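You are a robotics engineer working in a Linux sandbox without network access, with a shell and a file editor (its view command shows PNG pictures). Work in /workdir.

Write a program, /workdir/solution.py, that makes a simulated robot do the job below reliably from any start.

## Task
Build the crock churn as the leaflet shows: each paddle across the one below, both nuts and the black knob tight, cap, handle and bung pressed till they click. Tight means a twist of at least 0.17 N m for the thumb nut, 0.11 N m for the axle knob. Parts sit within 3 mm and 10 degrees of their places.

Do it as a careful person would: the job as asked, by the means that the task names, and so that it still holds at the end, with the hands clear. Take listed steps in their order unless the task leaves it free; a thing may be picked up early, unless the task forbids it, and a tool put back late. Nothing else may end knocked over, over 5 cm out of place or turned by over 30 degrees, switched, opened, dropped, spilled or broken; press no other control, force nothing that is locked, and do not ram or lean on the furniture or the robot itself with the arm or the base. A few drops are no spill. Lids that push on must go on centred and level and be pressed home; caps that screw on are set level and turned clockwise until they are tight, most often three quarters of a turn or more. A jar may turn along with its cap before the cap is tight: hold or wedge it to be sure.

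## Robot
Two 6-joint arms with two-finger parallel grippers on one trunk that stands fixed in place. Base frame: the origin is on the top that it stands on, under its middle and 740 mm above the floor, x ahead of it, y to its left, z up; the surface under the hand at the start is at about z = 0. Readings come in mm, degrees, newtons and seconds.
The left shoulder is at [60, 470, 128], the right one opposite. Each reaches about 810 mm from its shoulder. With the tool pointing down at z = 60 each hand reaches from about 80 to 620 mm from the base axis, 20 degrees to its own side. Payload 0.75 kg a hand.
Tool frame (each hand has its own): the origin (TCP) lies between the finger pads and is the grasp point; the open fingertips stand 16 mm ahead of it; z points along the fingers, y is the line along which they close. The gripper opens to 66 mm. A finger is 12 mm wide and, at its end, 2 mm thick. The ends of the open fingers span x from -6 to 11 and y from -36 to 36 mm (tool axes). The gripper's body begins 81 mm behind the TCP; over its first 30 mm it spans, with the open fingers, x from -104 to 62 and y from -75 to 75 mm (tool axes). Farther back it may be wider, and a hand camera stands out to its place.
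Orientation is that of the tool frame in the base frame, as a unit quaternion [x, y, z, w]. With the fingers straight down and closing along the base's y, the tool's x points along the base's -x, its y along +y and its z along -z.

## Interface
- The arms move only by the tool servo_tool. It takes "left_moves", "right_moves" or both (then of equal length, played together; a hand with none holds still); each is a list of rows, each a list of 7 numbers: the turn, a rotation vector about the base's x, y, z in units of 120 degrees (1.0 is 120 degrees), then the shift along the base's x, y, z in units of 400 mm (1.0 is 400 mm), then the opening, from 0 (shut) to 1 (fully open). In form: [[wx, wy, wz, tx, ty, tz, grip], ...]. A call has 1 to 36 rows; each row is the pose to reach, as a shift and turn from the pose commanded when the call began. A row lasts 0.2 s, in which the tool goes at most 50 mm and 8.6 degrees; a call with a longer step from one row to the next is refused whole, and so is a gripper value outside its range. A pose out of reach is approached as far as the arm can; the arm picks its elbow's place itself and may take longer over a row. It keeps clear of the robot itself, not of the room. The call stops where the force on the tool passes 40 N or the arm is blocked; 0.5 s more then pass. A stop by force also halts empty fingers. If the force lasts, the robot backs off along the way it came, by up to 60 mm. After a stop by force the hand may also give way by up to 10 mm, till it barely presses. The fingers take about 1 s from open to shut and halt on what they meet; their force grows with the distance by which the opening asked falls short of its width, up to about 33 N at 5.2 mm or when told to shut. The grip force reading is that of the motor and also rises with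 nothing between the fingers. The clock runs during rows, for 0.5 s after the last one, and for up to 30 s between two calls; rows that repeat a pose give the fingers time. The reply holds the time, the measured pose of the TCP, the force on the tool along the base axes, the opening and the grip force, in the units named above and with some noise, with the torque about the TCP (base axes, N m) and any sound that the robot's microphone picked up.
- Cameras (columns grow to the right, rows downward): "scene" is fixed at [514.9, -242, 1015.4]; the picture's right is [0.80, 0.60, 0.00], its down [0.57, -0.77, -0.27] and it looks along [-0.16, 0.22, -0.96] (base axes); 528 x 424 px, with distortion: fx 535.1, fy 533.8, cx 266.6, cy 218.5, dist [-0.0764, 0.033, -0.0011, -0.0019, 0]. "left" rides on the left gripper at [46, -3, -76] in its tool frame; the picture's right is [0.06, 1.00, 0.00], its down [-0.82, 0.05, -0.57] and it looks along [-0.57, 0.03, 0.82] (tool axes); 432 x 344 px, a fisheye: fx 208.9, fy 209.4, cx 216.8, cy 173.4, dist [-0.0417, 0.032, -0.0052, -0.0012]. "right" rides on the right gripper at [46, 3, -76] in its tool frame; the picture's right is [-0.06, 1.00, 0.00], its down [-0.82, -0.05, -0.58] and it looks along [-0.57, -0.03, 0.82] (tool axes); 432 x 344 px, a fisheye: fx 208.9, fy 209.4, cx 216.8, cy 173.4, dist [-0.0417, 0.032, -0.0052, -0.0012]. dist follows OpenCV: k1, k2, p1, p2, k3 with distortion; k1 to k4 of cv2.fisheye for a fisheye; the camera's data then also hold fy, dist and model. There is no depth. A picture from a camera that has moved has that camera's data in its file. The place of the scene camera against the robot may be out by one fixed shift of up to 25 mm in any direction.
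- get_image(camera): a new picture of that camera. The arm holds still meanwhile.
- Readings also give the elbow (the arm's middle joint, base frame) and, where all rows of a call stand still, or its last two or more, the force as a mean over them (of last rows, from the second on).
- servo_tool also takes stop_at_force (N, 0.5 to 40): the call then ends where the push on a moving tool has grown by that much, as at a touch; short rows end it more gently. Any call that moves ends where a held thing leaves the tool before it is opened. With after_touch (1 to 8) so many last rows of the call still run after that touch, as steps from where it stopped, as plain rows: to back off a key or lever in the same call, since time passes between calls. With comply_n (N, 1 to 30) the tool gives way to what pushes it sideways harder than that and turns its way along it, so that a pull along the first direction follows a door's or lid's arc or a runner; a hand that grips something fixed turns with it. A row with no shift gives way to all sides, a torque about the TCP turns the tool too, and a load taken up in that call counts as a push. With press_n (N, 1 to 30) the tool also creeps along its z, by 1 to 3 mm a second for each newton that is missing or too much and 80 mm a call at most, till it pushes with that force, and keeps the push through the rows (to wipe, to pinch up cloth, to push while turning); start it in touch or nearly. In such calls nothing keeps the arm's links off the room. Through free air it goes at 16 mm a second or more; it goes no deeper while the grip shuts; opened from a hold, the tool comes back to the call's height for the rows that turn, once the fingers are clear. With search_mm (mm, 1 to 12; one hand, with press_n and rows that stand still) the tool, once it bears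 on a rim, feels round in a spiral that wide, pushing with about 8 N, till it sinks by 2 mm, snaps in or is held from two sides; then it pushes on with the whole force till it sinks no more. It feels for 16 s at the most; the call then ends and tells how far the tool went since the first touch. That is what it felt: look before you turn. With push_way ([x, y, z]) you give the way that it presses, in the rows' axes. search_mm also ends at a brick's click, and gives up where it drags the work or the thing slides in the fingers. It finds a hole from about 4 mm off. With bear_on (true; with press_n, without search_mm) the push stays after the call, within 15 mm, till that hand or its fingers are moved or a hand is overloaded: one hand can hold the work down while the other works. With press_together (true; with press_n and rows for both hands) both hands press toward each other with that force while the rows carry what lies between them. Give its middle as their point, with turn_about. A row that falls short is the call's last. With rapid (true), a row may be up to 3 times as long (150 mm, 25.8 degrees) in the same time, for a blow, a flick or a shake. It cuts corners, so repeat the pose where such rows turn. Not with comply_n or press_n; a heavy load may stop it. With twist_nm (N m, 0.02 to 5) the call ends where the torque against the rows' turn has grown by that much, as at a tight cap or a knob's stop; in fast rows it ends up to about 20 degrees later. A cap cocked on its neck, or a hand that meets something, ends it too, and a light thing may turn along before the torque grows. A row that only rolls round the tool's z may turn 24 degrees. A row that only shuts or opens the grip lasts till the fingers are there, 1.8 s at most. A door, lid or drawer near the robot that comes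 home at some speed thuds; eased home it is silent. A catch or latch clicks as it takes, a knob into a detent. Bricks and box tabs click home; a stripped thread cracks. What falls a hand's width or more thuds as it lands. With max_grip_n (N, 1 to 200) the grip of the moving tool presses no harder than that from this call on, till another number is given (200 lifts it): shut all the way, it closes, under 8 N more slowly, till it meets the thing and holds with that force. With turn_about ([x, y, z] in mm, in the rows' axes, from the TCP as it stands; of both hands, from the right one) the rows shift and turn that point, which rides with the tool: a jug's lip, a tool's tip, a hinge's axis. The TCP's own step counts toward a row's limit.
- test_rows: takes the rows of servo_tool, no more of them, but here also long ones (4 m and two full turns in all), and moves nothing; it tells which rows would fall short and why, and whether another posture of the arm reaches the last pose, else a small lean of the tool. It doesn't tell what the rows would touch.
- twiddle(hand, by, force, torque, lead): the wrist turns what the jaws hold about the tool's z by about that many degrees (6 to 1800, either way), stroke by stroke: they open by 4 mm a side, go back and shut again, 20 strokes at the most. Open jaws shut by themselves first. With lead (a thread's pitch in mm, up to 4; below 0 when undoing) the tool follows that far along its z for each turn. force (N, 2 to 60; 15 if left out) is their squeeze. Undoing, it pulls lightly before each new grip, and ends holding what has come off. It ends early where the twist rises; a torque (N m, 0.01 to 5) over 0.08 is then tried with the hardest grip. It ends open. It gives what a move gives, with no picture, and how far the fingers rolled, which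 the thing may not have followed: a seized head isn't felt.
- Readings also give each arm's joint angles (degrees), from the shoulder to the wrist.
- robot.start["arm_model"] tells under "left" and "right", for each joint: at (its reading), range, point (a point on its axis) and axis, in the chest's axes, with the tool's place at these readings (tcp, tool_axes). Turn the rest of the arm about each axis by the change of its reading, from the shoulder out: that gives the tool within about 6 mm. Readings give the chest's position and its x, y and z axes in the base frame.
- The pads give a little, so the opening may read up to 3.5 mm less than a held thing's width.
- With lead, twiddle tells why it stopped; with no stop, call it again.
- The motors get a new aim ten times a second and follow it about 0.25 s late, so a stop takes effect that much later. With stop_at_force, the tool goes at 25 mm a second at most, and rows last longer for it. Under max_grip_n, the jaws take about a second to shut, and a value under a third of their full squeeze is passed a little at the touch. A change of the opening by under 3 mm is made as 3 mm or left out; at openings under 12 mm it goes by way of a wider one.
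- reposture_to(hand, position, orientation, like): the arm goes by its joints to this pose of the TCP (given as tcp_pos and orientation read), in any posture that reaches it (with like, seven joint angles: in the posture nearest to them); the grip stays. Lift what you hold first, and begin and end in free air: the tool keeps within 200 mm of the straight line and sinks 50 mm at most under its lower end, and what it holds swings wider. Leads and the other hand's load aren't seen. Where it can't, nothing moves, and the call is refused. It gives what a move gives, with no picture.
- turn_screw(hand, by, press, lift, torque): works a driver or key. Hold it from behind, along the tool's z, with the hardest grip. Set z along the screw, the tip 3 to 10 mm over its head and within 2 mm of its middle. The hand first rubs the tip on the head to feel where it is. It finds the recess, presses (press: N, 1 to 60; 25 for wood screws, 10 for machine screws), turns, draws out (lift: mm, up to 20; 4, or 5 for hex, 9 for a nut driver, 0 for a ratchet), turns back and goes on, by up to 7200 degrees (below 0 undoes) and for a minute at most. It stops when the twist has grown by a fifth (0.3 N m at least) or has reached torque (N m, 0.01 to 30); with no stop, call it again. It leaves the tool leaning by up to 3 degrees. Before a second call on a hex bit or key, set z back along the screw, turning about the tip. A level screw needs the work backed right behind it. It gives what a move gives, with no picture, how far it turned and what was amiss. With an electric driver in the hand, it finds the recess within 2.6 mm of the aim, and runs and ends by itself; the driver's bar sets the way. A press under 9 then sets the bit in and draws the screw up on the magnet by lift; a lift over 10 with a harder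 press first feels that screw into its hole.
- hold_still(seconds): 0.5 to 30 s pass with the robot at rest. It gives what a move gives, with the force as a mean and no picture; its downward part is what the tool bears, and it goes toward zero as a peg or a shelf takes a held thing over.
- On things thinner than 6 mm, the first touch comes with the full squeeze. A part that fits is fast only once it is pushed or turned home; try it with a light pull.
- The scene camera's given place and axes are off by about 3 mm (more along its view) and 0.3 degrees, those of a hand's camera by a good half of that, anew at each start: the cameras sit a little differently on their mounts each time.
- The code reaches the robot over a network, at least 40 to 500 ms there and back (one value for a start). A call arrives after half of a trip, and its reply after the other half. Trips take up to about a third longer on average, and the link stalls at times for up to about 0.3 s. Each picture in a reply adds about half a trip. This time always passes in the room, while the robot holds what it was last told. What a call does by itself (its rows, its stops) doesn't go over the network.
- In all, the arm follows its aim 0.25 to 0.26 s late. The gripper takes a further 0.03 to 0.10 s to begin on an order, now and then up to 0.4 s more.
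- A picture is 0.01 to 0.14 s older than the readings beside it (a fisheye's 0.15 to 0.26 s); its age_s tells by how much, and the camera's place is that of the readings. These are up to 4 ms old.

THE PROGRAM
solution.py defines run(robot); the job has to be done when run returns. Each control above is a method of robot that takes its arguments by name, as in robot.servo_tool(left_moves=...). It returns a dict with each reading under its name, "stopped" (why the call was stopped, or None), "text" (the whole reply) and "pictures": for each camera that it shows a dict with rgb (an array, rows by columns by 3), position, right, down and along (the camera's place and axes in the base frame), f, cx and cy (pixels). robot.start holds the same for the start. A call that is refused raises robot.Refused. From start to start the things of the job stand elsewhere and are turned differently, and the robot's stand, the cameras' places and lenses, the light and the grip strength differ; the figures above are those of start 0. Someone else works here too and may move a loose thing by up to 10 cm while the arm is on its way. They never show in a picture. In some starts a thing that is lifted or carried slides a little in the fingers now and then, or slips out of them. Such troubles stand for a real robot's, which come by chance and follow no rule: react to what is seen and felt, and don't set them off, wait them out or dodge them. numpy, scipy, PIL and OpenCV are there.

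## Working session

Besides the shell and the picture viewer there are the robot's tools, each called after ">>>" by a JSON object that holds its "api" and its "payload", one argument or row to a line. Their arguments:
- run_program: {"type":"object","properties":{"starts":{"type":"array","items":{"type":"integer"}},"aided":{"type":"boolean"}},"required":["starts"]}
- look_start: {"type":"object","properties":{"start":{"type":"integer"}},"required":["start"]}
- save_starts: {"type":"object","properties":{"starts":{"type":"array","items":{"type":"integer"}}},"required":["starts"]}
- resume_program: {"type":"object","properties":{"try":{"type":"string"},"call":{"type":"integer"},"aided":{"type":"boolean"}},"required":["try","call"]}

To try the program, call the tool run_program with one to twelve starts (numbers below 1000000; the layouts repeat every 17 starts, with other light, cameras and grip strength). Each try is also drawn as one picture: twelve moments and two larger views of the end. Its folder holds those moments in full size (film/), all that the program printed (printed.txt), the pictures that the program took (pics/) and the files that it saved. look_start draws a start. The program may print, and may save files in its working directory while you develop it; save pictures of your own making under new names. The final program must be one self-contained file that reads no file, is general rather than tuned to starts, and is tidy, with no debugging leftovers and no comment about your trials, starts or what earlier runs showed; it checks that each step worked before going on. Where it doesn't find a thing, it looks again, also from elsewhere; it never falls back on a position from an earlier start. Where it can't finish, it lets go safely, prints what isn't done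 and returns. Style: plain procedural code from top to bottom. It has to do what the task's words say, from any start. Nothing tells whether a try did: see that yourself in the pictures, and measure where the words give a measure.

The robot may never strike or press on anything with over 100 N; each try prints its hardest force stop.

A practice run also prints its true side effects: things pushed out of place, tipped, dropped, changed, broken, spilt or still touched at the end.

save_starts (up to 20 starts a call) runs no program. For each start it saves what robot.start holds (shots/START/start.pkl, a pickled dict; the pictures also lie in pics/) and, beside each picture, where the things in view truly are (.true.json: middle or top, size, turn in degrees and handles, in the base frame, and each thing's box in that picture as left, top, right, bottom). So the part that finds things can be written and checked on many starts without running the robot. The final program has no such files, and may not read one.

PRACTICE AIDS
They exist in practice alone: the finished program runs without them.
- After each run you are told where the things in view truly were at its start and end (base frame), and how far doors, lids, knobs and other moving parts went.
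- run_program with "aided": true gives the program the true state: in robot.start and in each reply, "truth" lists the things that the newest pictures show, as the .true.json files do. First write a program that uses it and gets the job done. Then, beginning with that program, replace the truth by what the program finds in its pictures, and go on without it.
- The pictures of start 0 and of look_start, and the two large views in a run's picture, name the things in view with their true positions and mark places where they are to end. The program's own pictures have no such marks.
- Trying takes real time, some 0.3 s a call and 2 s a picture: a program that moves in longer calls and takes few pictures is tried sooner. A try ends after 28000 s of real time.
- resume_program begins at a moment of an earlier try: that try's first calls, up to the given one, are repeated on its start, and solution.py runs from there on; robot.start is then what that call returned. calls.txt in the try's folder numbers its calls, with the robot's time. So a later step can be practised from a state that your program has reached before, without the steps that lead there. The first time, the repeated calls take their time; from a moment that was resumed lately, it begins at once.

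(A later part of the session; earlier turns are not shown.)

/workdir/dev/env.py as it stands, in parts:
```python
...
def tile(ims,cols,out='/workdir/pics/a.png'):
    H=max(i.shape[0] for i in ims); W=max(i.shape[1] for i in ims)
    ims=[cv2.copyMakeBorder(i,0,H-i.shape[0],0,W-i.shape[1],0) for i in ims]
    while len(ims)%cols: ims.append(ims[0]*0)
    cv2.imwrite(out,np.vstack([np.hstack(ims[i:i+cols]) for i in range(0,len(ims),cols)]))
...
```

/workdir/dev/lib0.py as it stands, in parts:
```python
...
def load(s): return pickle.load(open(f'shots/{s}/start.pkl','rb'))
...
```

```bash
cd /workdir && cat dev/h.py dev/e12.py dev/truthworld.py dev/spy.py dev/env.py; cat mk show; ls runs shots pics | head -120
```

```text
import traceback, glob
_out=open('trace.txt','w',buffering=1); _print=print
def print(*a,**k): _print(*a,**k,file=_out)
def now(): return S['reply']['time_s']
def B(T): 
    D=inv(base())@T; return '[%.1f %.1f %.1f | tilt %.1f %.1f yaw %.1f]'%(*D[:3,3],*np.degrees(D[:2,2]),np.degrees(yaw_of(D)))
def key(r): return '%.2f_%.1f_%.1f'%(r['time_s'],r['left_tcp_pos'][0],r['right_tcp_pos'][0])
def checkpoint(tag):
    note(S['robot'].hold_still(seconds=.5))
    d={k:v for k,v in S.items() if k not in('robot',)}
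    pickle.dump(d,open('/workdir/ck/%s.pkl'%key(S['reply']),'wb')); print('== CHECKPOINT',tag,'call',S['calls0']+len(LOG)-1,'t',now()); dump()
def restore(robot):
    if robot.start['time_s']>0:
        num=lambda k:np.array([float(x) for x in k.split('_')]); me=num(key(robot.start))
        f=min(glob.glob('/workdir/ck/*.pkl'),key=lambda f:norm((num(os.path.basename(f)[:-4])-me)*(5,1,1))); print('restore',f,me)
        S.update(pickle.load(open(f,'rb')))
        for t in S['things']: t['shape']=SHAPES[t['name']]
        return True
def traced(name,show):
    f=globals()[name]
    def g(*a,**k):
        r=f(*a,**k)
        try: print('%6.1f #%d %s %s'%(now(),len(LOG)-1,name,show(r,*a,**k)))
        except Exception as e: print(name,'?',repr(e))
        return r
    globals()[name]=g
def truths(name=None):
    for n,k,o in LOG[::-1]:
        if n=='get_image' and o.get('truth'):
            c=[t for t in o['truth'] if t['name']=='churn crock']
            if c: S['tc']=flat(*c[0]['centre'][:2],10,np.radians(c[0]['yaw']))
            if 'tc' not in S: return ''
            return '; '.join('%s %s yaw %.0f tilt %s z %s'%(NAMES[t['name']],apply(inv(S['tc']),t['centre'])[:2].round(1),wrap(t['yaw']-np.degrees(yaw_of(S['tc'])),360),t['tilt'],np.array(t['foot_top_z'])-10) for t in o['truth'] if t['name'] in NAMES and NAMES[t['name']]==name)
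    return ''
def G_(T): 
    D=T@np.diag([1,-1,-1,1]); return '%s rot %s'%(T[:3,3].round(2),np.degrees(np.r_[D[:2,2],yaw_of(D)]).round(1))
def extra(r): return [l for l in r['text'].split('\n') if not l.startswith(('left_','right_','time_s','chest','truth')) and l.strip() and 'joints allow' not in l]
traced('see_lying',lambda r,v,t,*a:'%s %s %.2f %s'%(t['name'],r,t.get('score',0),B(where(t))))
traced('see_held',lambda r,v,t,*a:'%s %.2f %s gap %.1f'%(t['name'],r,G_(t['pose']),S[t['hand']]['gap']))
traced('see_landmark',lambda r,*a:'%.2f %s'%(r,np.r_[S['x'][36:38],np.degrees(S['x'][38]),S['x'][39]].round(1)))
traced('see_built',lambda r,v,t,*a:'%s %.2f %s'%(t['name'],r,B(where(t))))
traced('settle',lambda r,h,T,p,*a:'%.2f askew %s'%(r,np.degrees(apart(tool(h,wrist_for(h,T,p)),T)[3:]).round(1)))
def held_(h):
    t=S[h]['held']; return B(where(t)) if t else 'tool '+B(tool(h))
traced('dip',lambda r,h,d,*a,**k:'%.1f -> %s F %s %s'%(d,held_(h),r[h+'_wrist_force'],extra(r) or ''))
traced('come_above',lambda r,h,T,d,*a:'dq %s'%(np.degrees(S[h]['q']-above(h,T,d)).round(2),))
def _go(r,h,T,*a,**k):
    t=S[h]['held']
    return '%s miss %s F %s %s %s'%(h,(inv(base())[:3,:3]@(tool(h)[:3,3]-T[:3,3])).round(1),r[h+'_wrist_force'],B(where(t)) if t else '',extra(r) or '')
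traced('go',_go)
traced('travel',lambda r,h,T,**k:'%s miss %s'%(h,(tool(h)[:3,3]-T[:3,3]).round(1)))
traced('set_jaws',lambda r,h,g,**k:'%.1f -> %.1f %s'%(g,S[h]['gap'],extra(S['reply']) or ''))
traced('plan_direct',lambda r,*a:'%s %.0f'%(r.get('hand'),r['cost'])) if 0 else 0
def _roll(r,hand,by,**k):
    R=S['reply']; arm=S[hand]
    return 'by %.0f roll %.1f Tz %.2f gap %.1f gf %.1f tool %s %s'%(by,np.degrees(arm['q'][5]),r,arm['gap'],R[hand+'_grip_force'],B(tool(hand)),extra(R) or '')
traced('roll',_roll)
traced('straddle',lambda r,t,j:'tool %s TRUTH %s crock %s %.0f'%(B(tool(t['hand'])),truths(t['name'])[:60],S['tc'][:2,3],np.degrees(yaw_of(S['tc']))))
_send=send
def send(hand,aims,grips=None,**k):
    r=_send(hand,aims,grips,**k)
    if 'press_n' in k: print('%6.1f #%d press %s %s F %s gap %.1f %s'%(now(),len(LOG)-1,k['press_n'],held_(hand),r[hand+'_wrist_force'],S[hand]['gap'],extra(r)))
    return r
traced('bear_down',lambda r,h,f:'%s %s F %s gap %.1f %s'%(f,held_(h),r[h+'_wrist_force'],S[h]['gap'],extra(r) or ''))
TEST=False
def begin(robot):
    robot=Spy(robot); S['robot']=robot; st=robot.start
    if restore(robot):
        S['calls0']=0; return
    for h in HANDS: new_arm(st,h)
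    note(st); S['calls0']=0; S['done']=0
    start_filter(st); world_from_truth(st['truth'])
    for h in HANDS: reposture(h,S[h]['q'])
FITS=[]
_fit=fit
def fit(view,shape,T,spread,others=(),*a,**k):
    r=_fit(view,shape,T,spread,others,*a,**k)
    nm=lambda s:([n for n,x in SHAPES.items() if x is s]+[None])[0]
    FITS.append(dict(call=len(LOG)-1,name=nm(shape),T0=T,T=r[0],score=r[2],spread=spread,prior=k.get('prior'),others=[(nm(s),U) for s,U in others],clear=np.packbits(view['clear']),cam=view.get('name'),C=camera(view) if 'name' in view else None,base=base()))
    return r
_dump=dump
def dump():
    _dump(); pickle.dump(FITS,open('fits.pkl','wb'))
def run(robot):
    global TEST
    begin(robot)
    for n,job in enumerate(jobs()):
        if n<S['done'] or n in SKIP: continue
        try:
            if S['landmark']['name']=='crock' and n>=6:
                if not [t for t in S['things'] if t['name']=='rack']: S['things'].append(dict(name='rack',shape=SHAPES['rack'],pose=flat(z=-10)@base()@flat(-240,30,12),state='fixed'))
                pl=part('plate'); v=look(pl['hand']); see_built(v,pl,np.array([1,1,1,.01,.01,.02]))
                S['landmark']=pl
            thing=min([t for t in S['things'] if t['name']==job['name'] and t['state']=='lying'],key=lambda t:norm((where(t)-seat(job))[:2,3]))
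            print('-----',n,job['name']); TEST=job['name']=='bung'
            fetch(thing,job)
            job['how'](thing,job)
        except Exception:
            print(traceback.format_exc())
            try:
                look(thing['hand']); print('TRUTH',truths(job['name']))
                set_jaws(thing['hand'],thing['shape']['width']+10,max_grip_n=200); release(thing,job)
            except Exception: print(traceback.format_exc()); dump(); return
        v=look(thing['hand']); print('TRUTH',truths(job['name'])); see_landmark(v)
        S['done']=n+1; checkpoint(job['name'])
    dump()
SKIP=()
NAMES={'churn crock':'crock','gear plate':'plate','churn paddle':'paddle','dasher shaft':'shaft','brass pinion':'pinion','crank wheel':'wheel','thumb nut':'nut','shaft cap':'cap','axle knob':'knob','crank handle':'handle','cork bung':'bung','crock churn leaflet':'leaflet'}
def world_from_truth(truth):
    S['things']=[]
    for t in truth:
        n=NAMES.get(t['name'])
        if not n: continue
        x,y=t['centre'][:2]; yaw=np.radians(t['yaw']); z=t['foot_top_z'][0]-10
        if n=='crock':
            S['x'][36:39]=x,y,yaw; S['cov'][36,36]=S['cov'][37,37]=16; S['cov'][38,38]=.02**2
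            S['landmark']=th=dict(name=n,shape=SHAPES[n],pose=np.eye(4),state='built')
        else: th=dict(name=n,shape=SHAPES[n],pose=flat(x,y,z,yaw),state='fixed' if n=='leaflet' else 'lying')
        if n=='leaflet': S['leaflet']=th
        S['things'].append(th)
    S['things'].append(dict(name='socket',shape=SHAPES['socket'],pose=part('shaft')['pose'].copy(),state='fixed'))
    S['things'].append(dict(name='rack',shape=SHAPES['rack'],pose=part('plate')['pose'].copy(),state='fixed'))
    S['board']=cv2.convexHull(np.array([where(t)[:2,3] for t in S['things'] if t['state']=='lying'],np.float32))
import pickle, os, time
LOG=[]
class Spy:
    def __init__(s, r):
        s.r=r; s.start=r.start; s.Refused=r.Refused
        LOG.append(('start',{},r.start))
    def __getattr__(s, n):
        f=getattr(s.r,n)
        def g(**k):
            o=f(**k); LOG.append((n,k,o)); return o
        return g
def dump():
    pickle.dump(LOG,open('log.pkl','wb'))
np.set_printoptions(suppress=True,precision=2,linewidth=200)
import pickle,glob,sys,json,time
for _f in sorted(glob.glob('/workdir/src/*.py')): exec(compile(open(_f).read(),_f,'exec'))
np.set_printoptions(suppress=True,precision=2,linewidth=200)
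def loadrun(run):
    L=pickle.load(open(f'/workdir/runs/{run}/log.pkl','rb')); out=[]; last=None
    for i,(n,k,o) in enumerate(L):
        if 'left_tcp_pos' in o: last=o
        if n=='get_image':
            v=as_view(o['pictures'][k['camera']]); v.update(hand=k['camera'],reply=last,truth=o.get('truth'),call=i); out.append(v)
    return L,out
def zoom(rgb,box,sc):
    x0,y0,x1,y1=box
    return cv2.resize(rgb[y0:y1,x0:x1],None,fx=sc,fy=sc,interpolation=cv2.INTER_CUBIC)[...,::-1].copy()
def overlay(v,items,size=440,half=None,label=''):
    uvs=[seen_edges(v,it[0],it[1],it[2] if len(it)>2 else ())[1] for it in items]; uv=np.vstack(uvs)
    if len(uv)==0: uv=np.array([[216.,172]])
    c=(uv.min(0)+uv.max(0))/2; H,W=v['rgb'].shape[:2]; h=int(half or min(np.ptp(uv,axis=0).max()/2+10,H/2))
    x0=int(np.clip(c[0]-h,0,W-2*h)); y0=int(np.clip(c[1]-h,0,H-2*h)); sc=size/(2*h)
    im=zoom(v['rgb'],(x0,y0,x0+2*h,y0+2*h),sc)
    for u,col in zip(uvs,[(0,255,0),(255,0,255),(255,255,0),(0,0,255)]*9):
        for a,b in u: cv2.circle(im,(int(round((a-x0+.5)*sc-.5)),int(round((b-y0+.5)*sc-.5))),1,col,-1)
    cv2.putText(im,label,(3,14),0,.5,(0,255,255),1)
    return im
def tile(ims,cols,out='/workdir/pics/a.png'):
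    H=max(i.shape[0] for i in ims); W=max(i.shape[1] for i in ims)
    ims=[cv2.copyMakeBorder(i,0,H-i.shape[0],0,W-i.shape[1],0) for i in ims]
    while len(ims)%cols: ims.append(ims[0]*0)
    cv2.imwrite(out,np.vstack([np.hstack(ims[i:i+cols]) for i in range(0,len(ims),cols)]))
def tr(truth,name): return [t for t in truth if name in t['name']]
def tpose(t): return flat(t['centre'][0],t['centre'][1],t['foot_top_z'][0],np.radians(t['yaw']))
def bundle(make,par,free,items,reaches=(2.5,2,1.5,1.2,1.2),verbose=True):
    """items: [view,T,spread,prior]; fits dims and poses"""
    global shaded
    par=dict(par); par0=dict(par); real=shaded
    for reach in reaches:
        A=np.eye(len(free))*.3; b=np.array([par0[k]-par[k] for k in free])*.3; keep=[]
        for it in items:
            v,T,spread,prior=it
            eye=inv(T)[:3,3]; rec=[]
            def sh(s,P,e): rec.append(real(s,P,e)); return rec[-1]
            shaded=sh; E=outline(make(par),eye); shaded=lambda s,P,e: rec[0]
            uv=pixels(v,apply(T,E[:,:3])); al=pixels(v,apply(T,E[:,:3]+.1*E[:,3:]))-uv; n=al[:,::-1]*(1,-1)/(np.linalg.norm(al,axis=1)[:,None]+1e-12)
            Jp=np.column_stack([((pixels(v,apply(T,outline(make({**par,k:par[k]+1e-6}),eye)[:,:3]))-uv)*n).sum(1)/1e-6 for k in free])
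            shaded=real
            J=np.column_stack([((pixels(v,apply(nudged(T,d),E[:,:3]))-uv)*n).sum(1)/1e-3 for d in np.eye(6)*1e-3])
            ok=sample(v['clear'],uv,cv2.INTER_NEAREST)>0
            off,st=nearest_edges(v,uv,n,reach); w=ok*np.clip((st-5)/25,0,1)/(1+(off/(.3*reach))**2)/.25
            K=np.diag(1/np.square(spread)); H=J.T@(J*w[:,None])+K; g=J.T@(w*off)+K@apart(T,prior); X=J.T@(Jp*w[:,None])
            A+=Jp.T@(Jp*w[:,None])-X.T@np.linalg.solve(H,X); b+=Jp.T@(w*off)-X.T@np.linalg.solve(H,g); keep.append((H,g,X))
        d=np.linalg.solve(A,b)
        for k,x in zip(free,d): par[k]+=x
        for it,(H,g,X) in zip(items,keep): it[1]=nudged(it[1],np.linalg.solve(H,g-X@d))
    if verbose: print(' '.join('%s=%.2f(%.2f)'%(k,par[k],s) for k,s in zip(free,np.sqrt(np.diag(inv(A))))))
    return par
def loadfits(run):
    L=pickle.load(open(f'/workdir/runs/{run}/log.pkl','rb')); F=pickle.load(open(f'/workdir/runs/{run}/fits.pkl','rb')); out=[]; views={}
    for f in F:
        if not f['name'] or not f['cam']: continue
        c=f['call']
        while f['cam'] not in L[c][2].get('pictures',{}): c-=1
        if c not in views:
            v=as_view(L[c][2]['pictures'][f['cam']]); v['clear']=np.unpackbits(f['clear'])[:v['clear'].size].reshape(v['clear'].shape); v['truth']=L[c][2].get('truth'); views[c]=v
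        f['view']=views[c]; f['run']=run; f['others']=[(SHAPES[n],U) for n,U in f['others'] if n]; out.append(f)
    return L,out
def showfits(F,cols=5,size=380,half=None):
    tile([overlay(f['view'],[(SHAPES[f['name']],f['T'],f['others'])],size,half,'#%d %s %.2f'%(f['call'],f['name'],f['score'])) for f in F],cols)
def tcrop(L,c,name,size=330,mm=30,k=0):
    o=L[c][2]; cam=list(o['pictures'])[0]; pic=o['pictures'][cam]; t=[t for t in o.get('truth',[]) if name in t['name']]
    if len(t)<=k: return None
    X=apply(inv(camera_pose(pic)),t[k]['centre']); cx,cy=pixels(pic,X).round().astype(int); h=int(mm*pic['f']/norm(X))+8
    rgb=cv2.copyMakeBorder(pic['rgb'],200,200,200,200,0); x0,y0=cx-h+200,cy-h+200
    im=zoom(rgb,(x0,y0,x0+2*h,y0+2*h),size/(2*h)); cv2.putText(im,str(c),(3,14),0,.5,(0,255,255),1); return im
#!/bin/sh
cd /workdir; cat src/*.py dev/truthworld.py dev/spy.py dev/h.py dev/$1.py > solution.py; python -m py_compile solution.py
#!/bin/sh
# show RUN FROM TO : compact trace
grep -v "^ *File\|~~\|\^\^\|Traceback\|^    \|^$\|CHECKPOINT" runs/$1/trace.txt | awk -v a="$2" -v b="$3" '{t=$1+0; if(t>0) T=t; if(T>=a && T<=b) print}' | cut -c1-${4:-170}
pics:
a.png
b.png
m0.png
m1.png

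runs:
002_start1
003_start1
004_start1
005_start1
005_start4
006_start14
007_start0
007_start15
007_start8
008_start1
009_start11
009_start14
010_start0
010_start1
011_start1
012_start1
013_start1
014_start1
015_start1
016_start1
017_start0
017_start1
017_start2

shots:
0
1
11
12
13
14
15
16
2
3
4
5
6
7
8
9
```

View /workdir/start0/pics/000_scene.png

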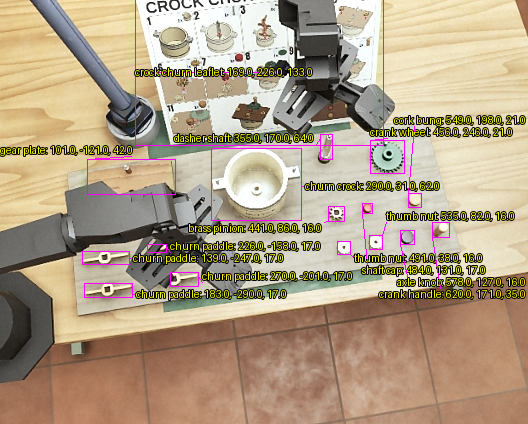

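```bash
cd /workdir && ls runs/017_start1 runs/017_start1/film | head -40; ./show 017_start1 0 330 150
```

```text
runs/017_start1:
calls.txt
film
film.png
fits.pkl
log.pkl
pics
printed.txt
solution.py
trace.txt

runs/017_start1/film:
00_0s.png
01_18s.png
02_31s.png
03_48s.png
04_61s.png
05_79s.png
06_89s.png
07_107s.png
08_126s.png
09_153s.png
10_172s.png
11_194s.png
----- 0 shaft
   5.8 #4 travel left miss [ 1.7  0.5 -4.5]
   8.6 #5 travel right miss [  0.3  -2.6 -12.5]
   8.6 #6 see_lying shaft True 0.69 [144.2 48.6 0.0 | tilt 0.0 0.0 yaw -4.3]
  10.2 #7 come_above dq [-0.12 -0.31 -0.2   0.11  0.27  0.21]
  10.2 #8 see_lying shaft True 0.70 [144.2 48.9 0.0 | tilt 0.0 0.0 yaw -3.0]
  20.1 #13 settle 1.16 askew [ 0.2 -0.6 -0. ]
  23.1 #14 dip 35.0 -> tool [144.2 49.7 92.4 | tilt -0.2 1.2 yaw 87.1] F [-2.5, -10.3, -1.5] 
  24.2 #15 set_jaws 0.0 -> 9.1 
  26.4 #16 go right miss [-0.1 -1.5 -0.1] F [1.1, -0.8, -2.1] [143.9 45.0 31.6 | tilt 0.1 1.1 yaw -3.0] 
  26.4 #17 see_held shaft 0.68 [-0.88 -1.16 93.46] rot [-0.1 -0.6 90. ] gap 9.1
  30.7 #18 travel right miss [ 1.6 -1.  -1.2]
  30.7 #19 see_held shaft 0.61 [-0.97 -1.28 93.85] rot [-0.4 -0.7 90.7] gap 9.1
  30.7 #19 see_landmark 0.65 [321.9 -60.4 133.6  10. ]
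  32.4 #20 come_above dq [-0.06 -0.04 -0.24  0.06  0.3  -0.2 ]
  32.4 #21 see_held shaft 0.68 [-1.67 -0.9  94.12] rot [-0.4 -0.5 90. ] gap 9.1
  32.4 #21 see_landmark 0.63 [321.9 -60.5 133.8   9.9]
  42.4 #26 settle 0.50 askew [ 0.2 -0.   0. ]
  44.9 #27 dip 15.0 -> [-0.6 -0.2 16.1 | tilt 0.1 -0.5 yaw -0.0] F [-0.8, -4.8, -2.8] 
  46.9 #28 go right miss [0.1 0.3 0.1] F [-1.2, -1.2, -1.5] [-0.3 -0.0 5.1 | tilt 0.0 -0.4 yaw 0.0] 
  47.9 #29 set_jaws 18.0 -> 18.1 
  49.8 #30 go right miss [0.4 0.9 0.6] F [5.5, 8.8, 1.4]  
TRUTH shaft [0.7 0.7] yaw 0 tilt 0 z [  8. 116.]
  49.8 #31 see_landmark 0.65 [322.1 -59.8 133.   10.1]
----- 1 paddle
  55.1 #33 travel right miss [-1.9  1.3 -1.5]
  55.1 #34 see_lying paddle True 0.81 [-177.6 -91.0 0.0 | tilt 0.0 0.0 yaw -0.0]
  56.9 #35 come_above dq [ 0.15  0.01  0.04  0.18 -0.15 -0.26]
  56.9 #36 see_lying paddle True 0.77 [-177.9 -90.0 0.0 | tilt 0.0 0.0 yaw -0.1]
  62.9 #39 settle 0.02 askew [-0.3  0.1  0.1]
  65.0 #40 dip 15.5 -> tool [-176.9 -87.8 19.3 | tilt -6.2 -10.2 yaw 60.2] F [-9.1, -7.7, -1.6] 
  66.4 #41 set_jaws 0.0 -> 22.8 
  68.4 #42 go right miss [ 0.9 -0.3 -0.8] F [2.5, 1.0, -2.0] [-177.2 -90.6 29.3 | tilt -0.2 0.2 yaw 20.7] 
  68.4 #43 see_held paddle 0.63 [ 4.59  0.18 19.02] rot [11.3  1.8 44.8] gap 22.8
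  71.8 #44 travel right miss [ 0.1 -0.5  5.1]
  73.7 #45 go right miss [-0.5 -1.2 -2.6] F [3.8, 1.4, -0.3] [-193.0 24.4 23.5 | tilt 0.0 -0.3 yaw 61.7] 
  75.3 #46 go right miss [-0.9 -1.9  2.9] F [1.5, -0.5, 5.1] [-193.3 23.4 21.9 | tilt 0.2 0.4 yaw 61.4] 
  76.7 #47 set_jaws 38.0 -> 37.8 
  78.8 #48 go right miss [ 0.6  1.3 -1.5] F [-1.5, -0.8, -2.5]  
  82.0 #49 travel right miss [ 0.3 -0.4  0.5]
  82.0 #50 see_lying paddle True 0.71 [-193.5 23.0 22.0 | tilt 0.0 0.0 yaw 61.8]
  84.1 #51 come_above dq [ 0.06  0.1   0.45  0.05 -0.44 -0.09]
  84.1 #52 see_lying paddle True 0.75 [-194.0 24.3 22.0 | tilt 0.0 0.0 yaw 61.8]
  86.2 #53 settle 0.12 askew [-0.1  0.3  0. ]
  88.2 #54 dip 13.8 -> tool [-193.7 24.8 40.1 | tilt -0.3 0.1 yaw 47.0] F [-6.6, -4.9, -1.3] 
  89.3 #55 set_jaws 0.0 -> 22.4 
  91.3 #56 go right miss [ 0.9 -0.2 -1.6] F [0.7, 0.8, -2.7] [-193.5 23.7 50.2 | tilt -0.2 0.2 yaw 61.8] 
  91.3 #57 see_held paddle 0.64 [ 1.03 -0.1  17.62] rot [  0.9  -0.  -14.5] gap 22.4
  97.0 #59 travel right miss [1.  2.1 1.2]
  97.0 #60 see_held paddle 0.56 [ 1.06 -0.37 17.83] rot [  0.7  -0.2 -14.5] gap 22.4
  97.0 #60 see_landmark 0.62 [321.6 -59.9 133.5  10.2]
  97.0 #60 see_built shaft 0.58 [0.4 0.1 8.0 | tilt 0.1 -0.2 yaw -3.0]
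  98.7 #61 come_above dq [-0.05  0.47  0.95 -0.1  -0.15  0.03]
  98.7 #62 see_held paddle 0.55 [ 1.05 -0.28 17.28] rot [  0.4  -0.6 -14.4] gap 22.4
  98.7 #62 see_landmark 0.68 [321.5 -60.4 133.6   9.8]
  98.7 #62 see_built shaft 0.56 [0.6 -0.1 8.0 | tilt 0.8 -0.6 yaw -3.2]
 109.0 #67 settle 0.97 askew [ 0.2 -0.1  0. ]
 112.0 #68 dip 23.7 -> [1.9 0.7 96.1 | tilt 1.0 -2.0 yaw 176.5] F [-2.6, -5.8, -2.7] 
 115.7 #69 go right miss [-0.8 -2.6  3.9] F [-3.8, -7.0, -0.5] [1.1 -2.1 41.5 | tilt 1.0 -1.5 yaw 176.3] 
 117.1 #70 set_jaws 32.0 -> 32.4 
 120.4 #71 go right miss [ 2.3 -3.  -1.8] F [5.7, 7.5, -0.7]  
TRUTH paddle [-305.5  -84.9] yaw 0 tilt 0 z [ 0. 13.]; paddle [ 0.7 -0.7] yaw 176 tilt 4 z [25. 43.]; paddle [-304.8 -146.4] yaw 0 tilt 0 z [ 0. 13.];
 120.4 #72 see_landmark 0.67 [321.  -61.1 133.7   9.4]
----- 2 paddle
 128.3 #75 travel right miss [-1.9  0.5  1. ]
 128.3 #76 see_lying paddle True 0.85 [-178.3 -150.7 0.0 | tilt 0.0 0.0 yaw -0.6]
 130.6 #77 come_above dq [ 0.05 -0.29 -0.62  0.25  0.13  0.03]
 130.6 #78 see_lying paddle True 0.75 [-179.1 -150.4 0.0 | tilt 0.0 0.0 yaw -0.9]
 132.7 #79 settle 0.46 askew [-0.2 -0.3  0.1]
 134.7 #80 dip 14.8 -> tool [-176.6 -145.4 19.7 | tilt -17.4 -28.5 yaw 59.3] F [-2.7, -3.1, 1.8] 
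 136.0 #81 set_jaws 0.0 -> 22.7 
 138.0 #82 go right miss [-0.   1.  -6.7] F [8.1, 6.3, -2.6] [-179.0 -149.1 23.5 | tilt -0.1 -0.1 yaw 26.2] 
 138.0 #83 see_held paddle 0.63 [ 7.3   0.22 20.95] rot [32.9  1.3 42.8] gap 22.7
 141.9 #84 travel right miss [ 5.4 -0.4  5.2]
 143.9 #85 go right miss [0.5 1.6 2. ] F [0.6, -1.6, 0.7] [-287.8 26.1 28.1 | tilt 0.0 0.4 yaw 45.9] 
 146.1 #86 go right miss [ 1.1 -0.1  2.4] F [-3.2, -1.6, 1.2] [-287.2 24.4 21.4 | tilt 0.2 0.1 yaw 46.1] 
 147.1 #87 set_jaws 38.0 -> 37.6 
 149.2 #88 go right miss [ 2.3  3.2 -2.4] F [-0.2, -0.3, -2.7]  
 152.6 #89 travel right miss [ 0.4 -0.6 -1.9]
 152.6 #90 see_lying paddle True 0.70 [-287.4 25.9 22.0 | tilt 0.0 0.0 yaw 47.0]
 154.3 #91 come_above dq [ 0.04 -0.07 -0.19 -0.06  0.04  0.06]
 154.3 #92 see_lying paddle True 0.71 [-287.4 26.3 22.0 | tilt 0.0 0.0 yaw 47.0]
 162.3 #96 settle 0.30 askew [-0.3  0.1  0. ]
 164.2 #97 dip 14.8 -> tool [-286.8 27.0 40.3 | tilt 0.0 0.4 yaw 32.2] F [-4.0, -0.7, -0.6] 
 165.2 #98 set_jaws 0.0 -> 22.4 
 167.2 #99 go right miss [ 0.4  1.1 -1.2] F [-2.6, -0.3, -1.4] [-287.8 27.0 50.4 | tilt 0.1 0.1 yaw 47.1] 
 167.2 #100 see_held paddle 0.58 [-1.23 -1.64 17.82] rot [ -2.6  -8.  -14.6] gap 22.4
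 170.6 #101 travel right miss [-2.   1.3  1.2]
 170.6 #102 see_held paddle 0.62 [-0.87 -1.75 17.35] rot [ -2.1  -8.8 -14.7] gap 22.4
 170.6 #102 see_landmark 0.78 [320.9 -60.8 134.1   9.5]
 170.6 #102 see_built shaft 0.35 [0.6 -0.1 8.0 | tilt 0.8 -0.6 yaw -3.2]
 172.4 #103 come_above dq [ 0.21  0.01  0.42 -0.03 -0.29  0.09]
 172.4 #104 see_held paddle 0.61 [-0.75 -1.75 17.02] rot [ -1.9  -8.9 -14.5] gap 22.4
 172.4 #104 see_landmark 0.77 [321.2 -60.7 134.2   9.5]
 172.4 #104 see_built shaft 0.50 [0.8 -0.1 8.0 | tilt 1.5 0.1 yaw -4.4]
 179.0 #107 settle 0.26 askew [-0.2 -0.  -0. ]
 181.9 #108 dip 23.6 -> [3.3 0.6 100.7 | tilt 1.7 -0.6 yaw 85.5] F [-2.7, -4.7, 2.2] 
 185.7 #109 go right miss [-1.7 -2.6  0.8] F [1.2, -0.3, 2.5] [1.6 -2.0 46.3 | tilt 1.7 -0.3 yaw 85.3] 
 186.7 #110 set_jaws 32.0 -> 32.4 
 189.6 #111 go right miss [ 1.2 -3.2 -0.2] F [5.3, 8.0, -0.3]  
TRUTH paddle [-305.5  -84.9] yaw 0 tilt 0 z [ 0. 13.]; paddle [ 1.4 -1.4] yaw 170 tilt 4 z [25. 44.]; paddle [-304.8 -146.4] yaw 0 tilt 0 z [ 0. 13.];
 189.6 #112 see_landmark 0.82 [321.1 -60.8 134.1   9.3]
----- 3 paddle
 194.3 #114 travel right miss [2.4 1.  0.2]
 194.3 #115 see_lying paddle False 0.00 [-304.2 -90.6 0.0 | tilt 0.0 0.0 yaw 0.9]
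<run_path>.Trouble: the paddle is not where it was
<run_path>.Trouble: the paddle is not where it was
During handling of the above exception, another exception occurred:
KeyError: 'hand'
```

```bash
cd /workdir && cat > /tmp/m.py <<'E'
exec(open('/workdir/dev/env.py').read())
ims=[]
for s in (1,2,3,5,8,13):
    st=pickle.load(open(f'/workdir/shots/{s}/start.pkl','rb'))
    ims.append(st['pictures']['scene']['rgb'][...,::-1].copy())
tile(ims,3)
E
python /tmp/m.py
```

```text
(no output)
```

View /workdir/pics/a.png

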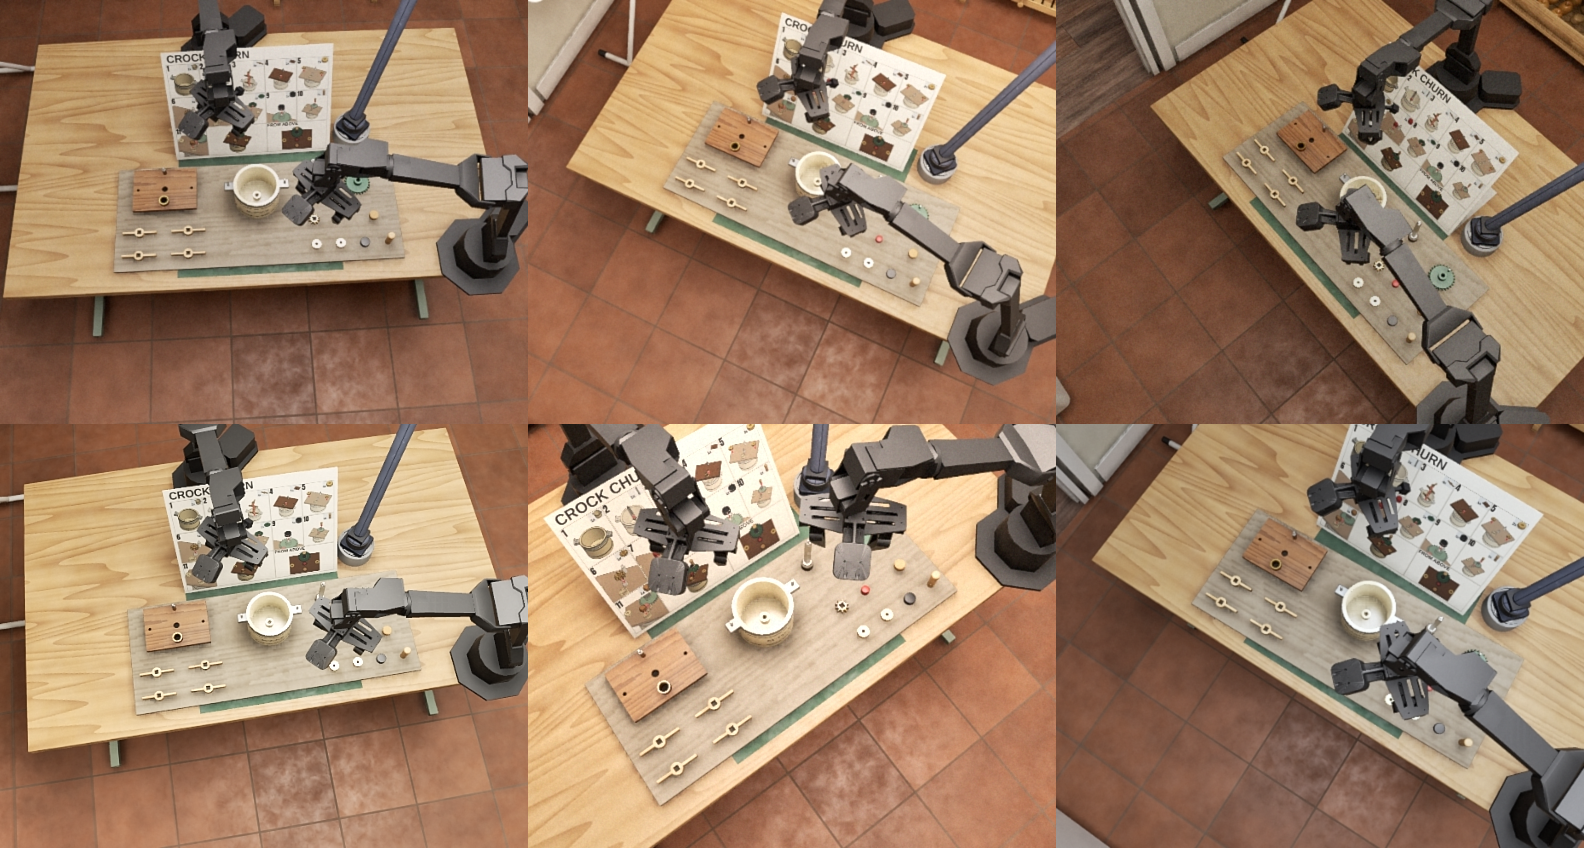

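```bash
cd /workdir && grep -n "^-----" runs/017_start0/trace.txt | tr '\n' ' '; echo; awk '/^----- 5 plate/,/^----- 6/' runs/017_start0/trace.txt | cut -c1-150; awk '/^----- 11 knob/,/^----- 12/' runs/017_start0/trace.txt | grep -v "^ *File\|~~\|\^\^\|come_above\|see_landmark" | cut -c1-140 | tail -42
```

```text
1:----- 0 shaft 26:----- 1 paddle 53:----- 2 paddle 93:----- 3 paddle 119:----- 4 paddle 180:----- 5 plate 207:----- 6 nut 403:----- 7 nut 617:----- 8 pinion 709:----- 9 cap 801:----- 10 wheel 826:----- 11 knob 922:----- 12 handle 968:----- 13 bung 
----- 5 plate
 355.8 #190 travel right miss [0.5 4.6 5.4]
 355.8 #191 see_lying plate True 0.74 [-238.2 29.2 12.0 | tilt 0.0 0.0 yaw 0.4]
 358.3 #192 come_above dq [ 0.07 -0.07  0.11 -0.25 -0.19  0.14]
 358.3 #193 see_lying plate True 0.83 [-238.5 29.5 12.0 | tilt 0.0 0.0 yaw 0.4]
 360.6 #194 settle 0.47 askew [-0.3  0.5 -0. ]
 362.7 #195 dip 12.1 -> tool [-238.8 -7.5 40.6 | tilt 0.5 0.4 yaw -119.3] F [-0.8, 1.6, -0.4] 
 364.0 #196 set_jaws 0.0 -> 25.3 
 366.0 #197 go right miss [-4.5 -3.9 -1.5] F [-0.8, -2.6, -3.4] [-243.0 25.5 39.5 | tilt 0.7 0.6 yaw 0.1] 
 366.0 #198 see_held plate 0.80 [-32.05  18.11  28.24] rot [   0.7    0.1 -119.2] gap 25.3
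 369.8 #199 travel right miss [-1.8 -1.6 -1.7]
 369.8 #200 see_held plate 0.79 [-32.05  18.09  28.28] rot [   1.    -0.2 -119.2] gap 25.3
 369.8 #200 see_landmark 0.73 [285.6  29.8  45.7   8.8]
 371.8 #201 come_above dq [ 0.11 -1.54 -0.61 -0.02 -0.18 -0.45]
 371.8 #202 see_held plate 0.80 [-32.02  18.17  28.39] rot [   1.    -0.2 -119.2] gap 25.3
 371.8 #202 see_landmark 0.66 [285.4  29.7  45.8   8.8]
 374.1 #203 settle 0.41 askew [ 0.1 -0.3 -0. ]
 375.6 #204 come_above dq [ 0.1  -0.85  0.16 -0.12  0.18  0.22]
 385.9 #209 settle 0.61 askew [ 0.1 -0.4 -0. ]
 388.2 #210 dip 11.3 -> [0.3 0.3 93.4 | tilt 1.3 0.5 yaw -0.1] F [-7.7, -13.6, -7.0] 
 390.2 #211 go right miss [2.1 0.7 8.2] F [-5.0, -8.8, -0.2] [2.5 1.2 89.9 | tilt 0.9 0.2 yaw -0.0] 
 391.3 #212 set_jaws 34.0 -> 34.4 
 393.8 #213 go right miss [ 2.4 -0.2  3.2] F [-3.9, -6.2, -2.3]  
TRUTH plate [0.7 0.7] yaw 0 tilt 0 z [ 85. 126.]
 393.8 #214 see_landmark 0.63 [285.6  29.9  46.    8.8]
== CHECKPOINT plate call 215 t 395.2
 395.2 #216 see_built plate 0.81 [1.0 0.7 83.7 | tilt 0.5 0.8 yaw -0.1]
----- 6 nut
1301.7 #844 see_held knob 0.62 [ 1.2  -0.92 19.72] rot [  3.2  -1.4 104.5] gap 23.1
1312.3 #849 settle 0.54 askew [-0.  -0.3 -0. ]
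1314.5 #850 dip 11.4 -> [1.9 48.1 122.7 | tilt 0.1 -0.4 yaw -44.8] F [-3.4, 8.4, 4.1] 
1316.8 #851 go left miss [ 0.2 -0.4 -2.7] F [-0.8, 0.9, -2.9] [2.0 46.8 141.4 | tilt 0.4 0.4 yaw -45.0] 
1318.5 #853 see_held knob 0.64 [ 1.45 -0.98 19.66] rot [  4.6  -1.5 104.4] gap 23.1
1329.5 #858 settle 1.87 askew [-0.3  0.1  0. ]
1331.9 #859 dip 12.3 -> [0.1 46.5 124.7 | tilt 1.2 0.8 yaw -44.8] F [-2.1, 3.0, 5.7] 
1334.2 #860 go left miss [ 0.1 -1.1  0. ] F [0.9, -3.2, -0.8] [2.1 46.7 144.1 | tilt 0.7 0.8 yaw -44.9] 
1335.8 #862 see_held knob 0.68 [ 1.98 -0.94 19.44] rot [  6.9  -1.3 104.4] gap 23.1
1347.0 #867 settle 0.51 askew [-0.5 -0.2  0.1]
1349.5 #868 dip 14.1 -> [-0.0 44.4 124.7 | tilt 1.0 0.6 yaw -45.2] F [-1.9, 8.9, 4.6] 
1351.8 #869 go left miss [ 0.9 -1.8 -0.5] F [1.0, -0.7, -3.1] [2.1 44.6 143.7 | tilt 0.6 0.8 yaw -45.1] 
1353.4 #871 see_held knob 0.69 [ 2.65 -0.94 19.47] rot [ 10.4  -1.3 104.3] gap 22.9
1364.6 #876 settle 0.70 askew [-0.5  0.4  0.1]
1366.9 #877 dip 11.5 -> [0.3 44.6 124.8 | tilt 1.4 1.0 yaw -44.6] F [-2.6, 5.5, 5.0] 
1369.2 #878 go left miss [ 1.3 -0.9  2.6] F [-0.3, 0.7, -2.1] [3.6 45.7 146.7 | tilt 0.7 1.1 yaw -44.7] 
1370.8 #880 see_held knob 0.76 [ 3.41 -0.85 19.35] rot [ 15.8  -1.1 104.2] gap 22.9
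1375.8 #882 settle 0.25 askew [-0.6 -0.3  0.2]
1378.1 #883 dip 11.1 -> [1.1 47.4 122.8 | tilt 0.8 0.0 yaw -45.3] F [-1.3, 5.0, 4.4] 
1380.4 #884 go left miss [2.1 0.5 0.8] F [0.0, 2.8, -3.5] [3.2 47.9 144.9 | tilt 0.4 1.0 yaw -44.8] 
1382.0 #886 see_held knob 0.70 [ 4.57 -0.87 18.77] rot [ 17.2  -1.  104.2] gap 23.2
1393.2 #891 settle 0.29 askew [-0.1  0.2  0. ]
1395.7 #892 dip 13.4 -> [1.7 48.1 123.2 | tilt 0.6 0.5 yaw -45.1] F [-0.7, 2.9, 6.7] 
1398.0 #893 go left miss [-0.3 -1.4  1.5] F [0.8, -1.8, -2.2] [2.1 47.0 145.1 | tilt 0.8 0.9 yaw -45.0] 
1399.6 #895 see_held knob 0.67 [ 5.61 -0.93 18.69] rot [ 18.4  -1.2 103.8] gap 23.1
1404.0 #897 settle 0.20 askew [-0.4 -0.6  0.1]
1406.7 #898 dip 16.1 -> [-0.5 44.3 124.7 | tilt 0.9 0.2 yaw -44.8] F [-1.9, 1.8, 5.8] 
1409.0 #899 go left miss [ 1.9  0.9 -0.8] F [-1.5, 1.8, -3.3] [2.8 46.7 143.8 | tilt 0.6 0.6 yaw -44.8] 
1410.6 #901 see_held knob 0.78 [ 6.12 -0.99 18.3 ] rot [ 21.2  -1.4 103.2] gap 22.9
Traceback (most recent call last):
<run_path>.Trouble: the knob does not go on

TRUTH knob [-1.3 42. ] yaw -54 tilt 0 z [133. 145.]
1412.2 #903 set_jaws 34.0 -> 34.0 
1413.1 #904 set_jaws 32.0 -> 31.0 
1415.1 #905 go left miss [0.2 0.1 0.9] F [0.4, -1.9, -1.0]  
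TRUTH knob [-14.8   9.8] yaw -20 tilt 143 z [ 99. 125.]
== CHECKPOINT knob call 907 t 1416.5
----- 12 handle
```

```bash
cd /workdir && awk '/^----- 12 handle/,/^----- 99/' runs/017_start0/trace.txt | grep -v "^ *File\|~~\|\^\^\|come_above\|see_landmark\|see_lying" | cut -c1-150 | grep -n "bear\|dip\|TRUTH\|-----\|Trouble\|held" | head -60
```

```text
1:----- 12 handle
4:1436.6 #918 dip 24.6 -> tool [325.6 -176.5 40.4 | tilt 3.8 -27.7 yaw 99.0] F [-1.3, 1.4, 0.8] 
7:1440.1 #921 see_held handle 0.59 [15.43 -0.89 38.06] rot [ 28.   -0.3 103.3] gap 14.8
15:1469.3 #936 dip 30.5 -> tool [273.3 -30.6 41.0 | tilt 0.2 -0.0 yaw 96.7] F [-3.7, 2.4, -0.5] 
18:1472.8 #939 see_held handle 0.62 [ 0.33 -1.13 41.91] rot [ -0.6  -0.8 104.9] gap 14.8
20:1476.5 #941 see_held handle 0.56 [ 0.37 -1.14 41.78] rot [ -0.4  -0.6 104.8] gap 14.8
22:1478.6 #943 see_held handle 0.54 [ 0.49 -1.24 41.44] rot [ -0.3  -0.7 104.7] gap 14.8
26:1498.3 #952 dip 16.2 -> [1.7 70.7 106.5 | tilt -0.0 -0.4 yaw -31.2] F [-3.8, 6.6, -2.2] 
27:1500.2 #953 bear_down 4 [1.4 70.4 105.0 | tilt -0.0 -0.4 yaw -31.2] F [0.5, -2.1, 3.9] gap 14.8 
28:1502.0 #954 bear_down 8 [1.7 71.2 103.0 | tilt -0.2 -0.7 yaw -31.2] F [-0.2, -3.4, 12.1] gap 14.8 
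29:1503.9 #955 bear_down 12 [1.8 71.6 102.2 | tilt -0.3 -0.8 yaw -31.2] F [2.9, -5.3, 18.3] gap 14.8 
30:1505.7 #956 bear_down 16 [2.9 74.8 93.3 | tilt -0.8 -2.1 yaw -31.1] F [-0.2, -1.0, 14.2] gap 14.5 ['heard: snap']
31:1507.6 #957 bear_down 0 [3.2 74.7 93.4 | tilt -0.9 -2.0 yaw -31.1] F [-1.7, 2.6, -1.9] gap 14.5 
34:TRUTH handle [ 0.4 69.5] yaw -27 tilt 0 z [103. 153.]
36:----- 13 bung
39:1533.0 #972 dip 11.3 -> tool [308.2 -102.0 26.4 | tilt 1.5 -6.1 yaw 99.9] F [-5.3, 2.7, -0.4] 
42:1536.5 #975 see_held bung 0.77 [ 3.37 -1.   27.44] rot [  6.   -0.7 106.2] gap 22.3
44:1540.5 #977 see_held bung 0.73 [ 3.61 -0.98 26.91] rot [  6.1  -0.7 106.3] gap 22.3
45:1542.5 #979 see_held bung 0.75 [ 3.68 -0.88 26.74] rot [  6.   -0.4 106.5] gap 22.3
47:1555.4 #985 dip 10.0 -> [0.7 -36.3 104.2 | tilt 0.2 0.9 yaw -30.2] F [-1.8, 3.2, 6.5] 
49:1559.3 #988 see_held bung 0.76 [ 4.42 -0.99 27.45] rot [ 10.1  -0.5 106. ] gap 22.3
51:1572.8 #994 dip 9.1 -> [0.7 -36.2 105.2 | tilt 1.0 0.9 yaw -30.0] F [-4.7, 9.3, -1.9] 
53:1576.5 #997 see_held bung 0.75 [ 4.58 -1.03 27.6 ] rot [ 11.1  -0.6 105.8] gap 22.3
55:1581.1 #999 dip 11.5 -> [0.8 -35.3 104.9 | tilt 0.7 -0.1 yaw -29.8] F [-1.6, 3.3, -0.2] 
57:1585.0 #1002 see_held bung 0.69 [ 4.5  -1.12 27.27] rot [ 10.1  -0.8 105.6] gap 22.3
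59:1598.9 #1008 dip 13.9 -> [0.3 -36.7 103.6 | tilt 0.6 0.5 yaw -30.0] F [-0.2, 0.3, 5.2] 
61:1602.9 #1011 see_held bung 0.75 [ 5.56 -0.98 27.3 ] rot [ 15.3  -0.5 105.6] gap 22.3
63:1616.6 #1017 dip 14.8 -> [1.3 -36.0 104.1 | tilt 0.6 0.4 yaw -30.1] F [-4.4, 8.6, -1.2] 
65:1620.4 #1020 see_held bung 0.70 [ 5.27 -1.07 27.4 ] rot [ 14.4  -0.7 105.4] gap 22.3
67:1634.3 #1026 dip 15.4 -> [0.9 -36.3 103.5 | tilt 0.9 0.5 yaw -29.7] F [-0.1, 1.4, 4.2] 
69:1638.3 #1029 see_held bung 0.68 [ 5.46 -1.14 27.16] rot [ 14.6  -0.8 105.3] gap 22.3
71:1651.5 #1035 dip 16.0 -> [1.7 -34.8 103.8 | tilt 0.3 0.3 yaw -29.9] F [-1.4, 1.1, 2.0] 
73:1655.5 #1038 see_held bung 0.65 [ 4.46 -1.08 27.58] rot [ 11.   -0.7 105.7] gap 22.3
75:1669.0 #1044 dip 11.5 -> [-0.7 -38.4 105.1 | tilt 0.8 1.0 yaw -30.3] F [-6.5, 11.5, -1.4] 
77:1672.9 #1047 see_held bung 0.68 [ 4.29 -1.04 27.22] rot [  9.8  -0.5 105.9] gap 22.3
81:    raise Trouble('the %s does not go on' % thing['name'])
82:<run_path>.Trouble: the bung does not go on
84:TRUTH bung [  1. -37.] yaw -28 tilt 3 z [114. 137.]
88:TRUTH bung [  1. -37.] yaw -21 tilt 7 z [105. 129.]
```

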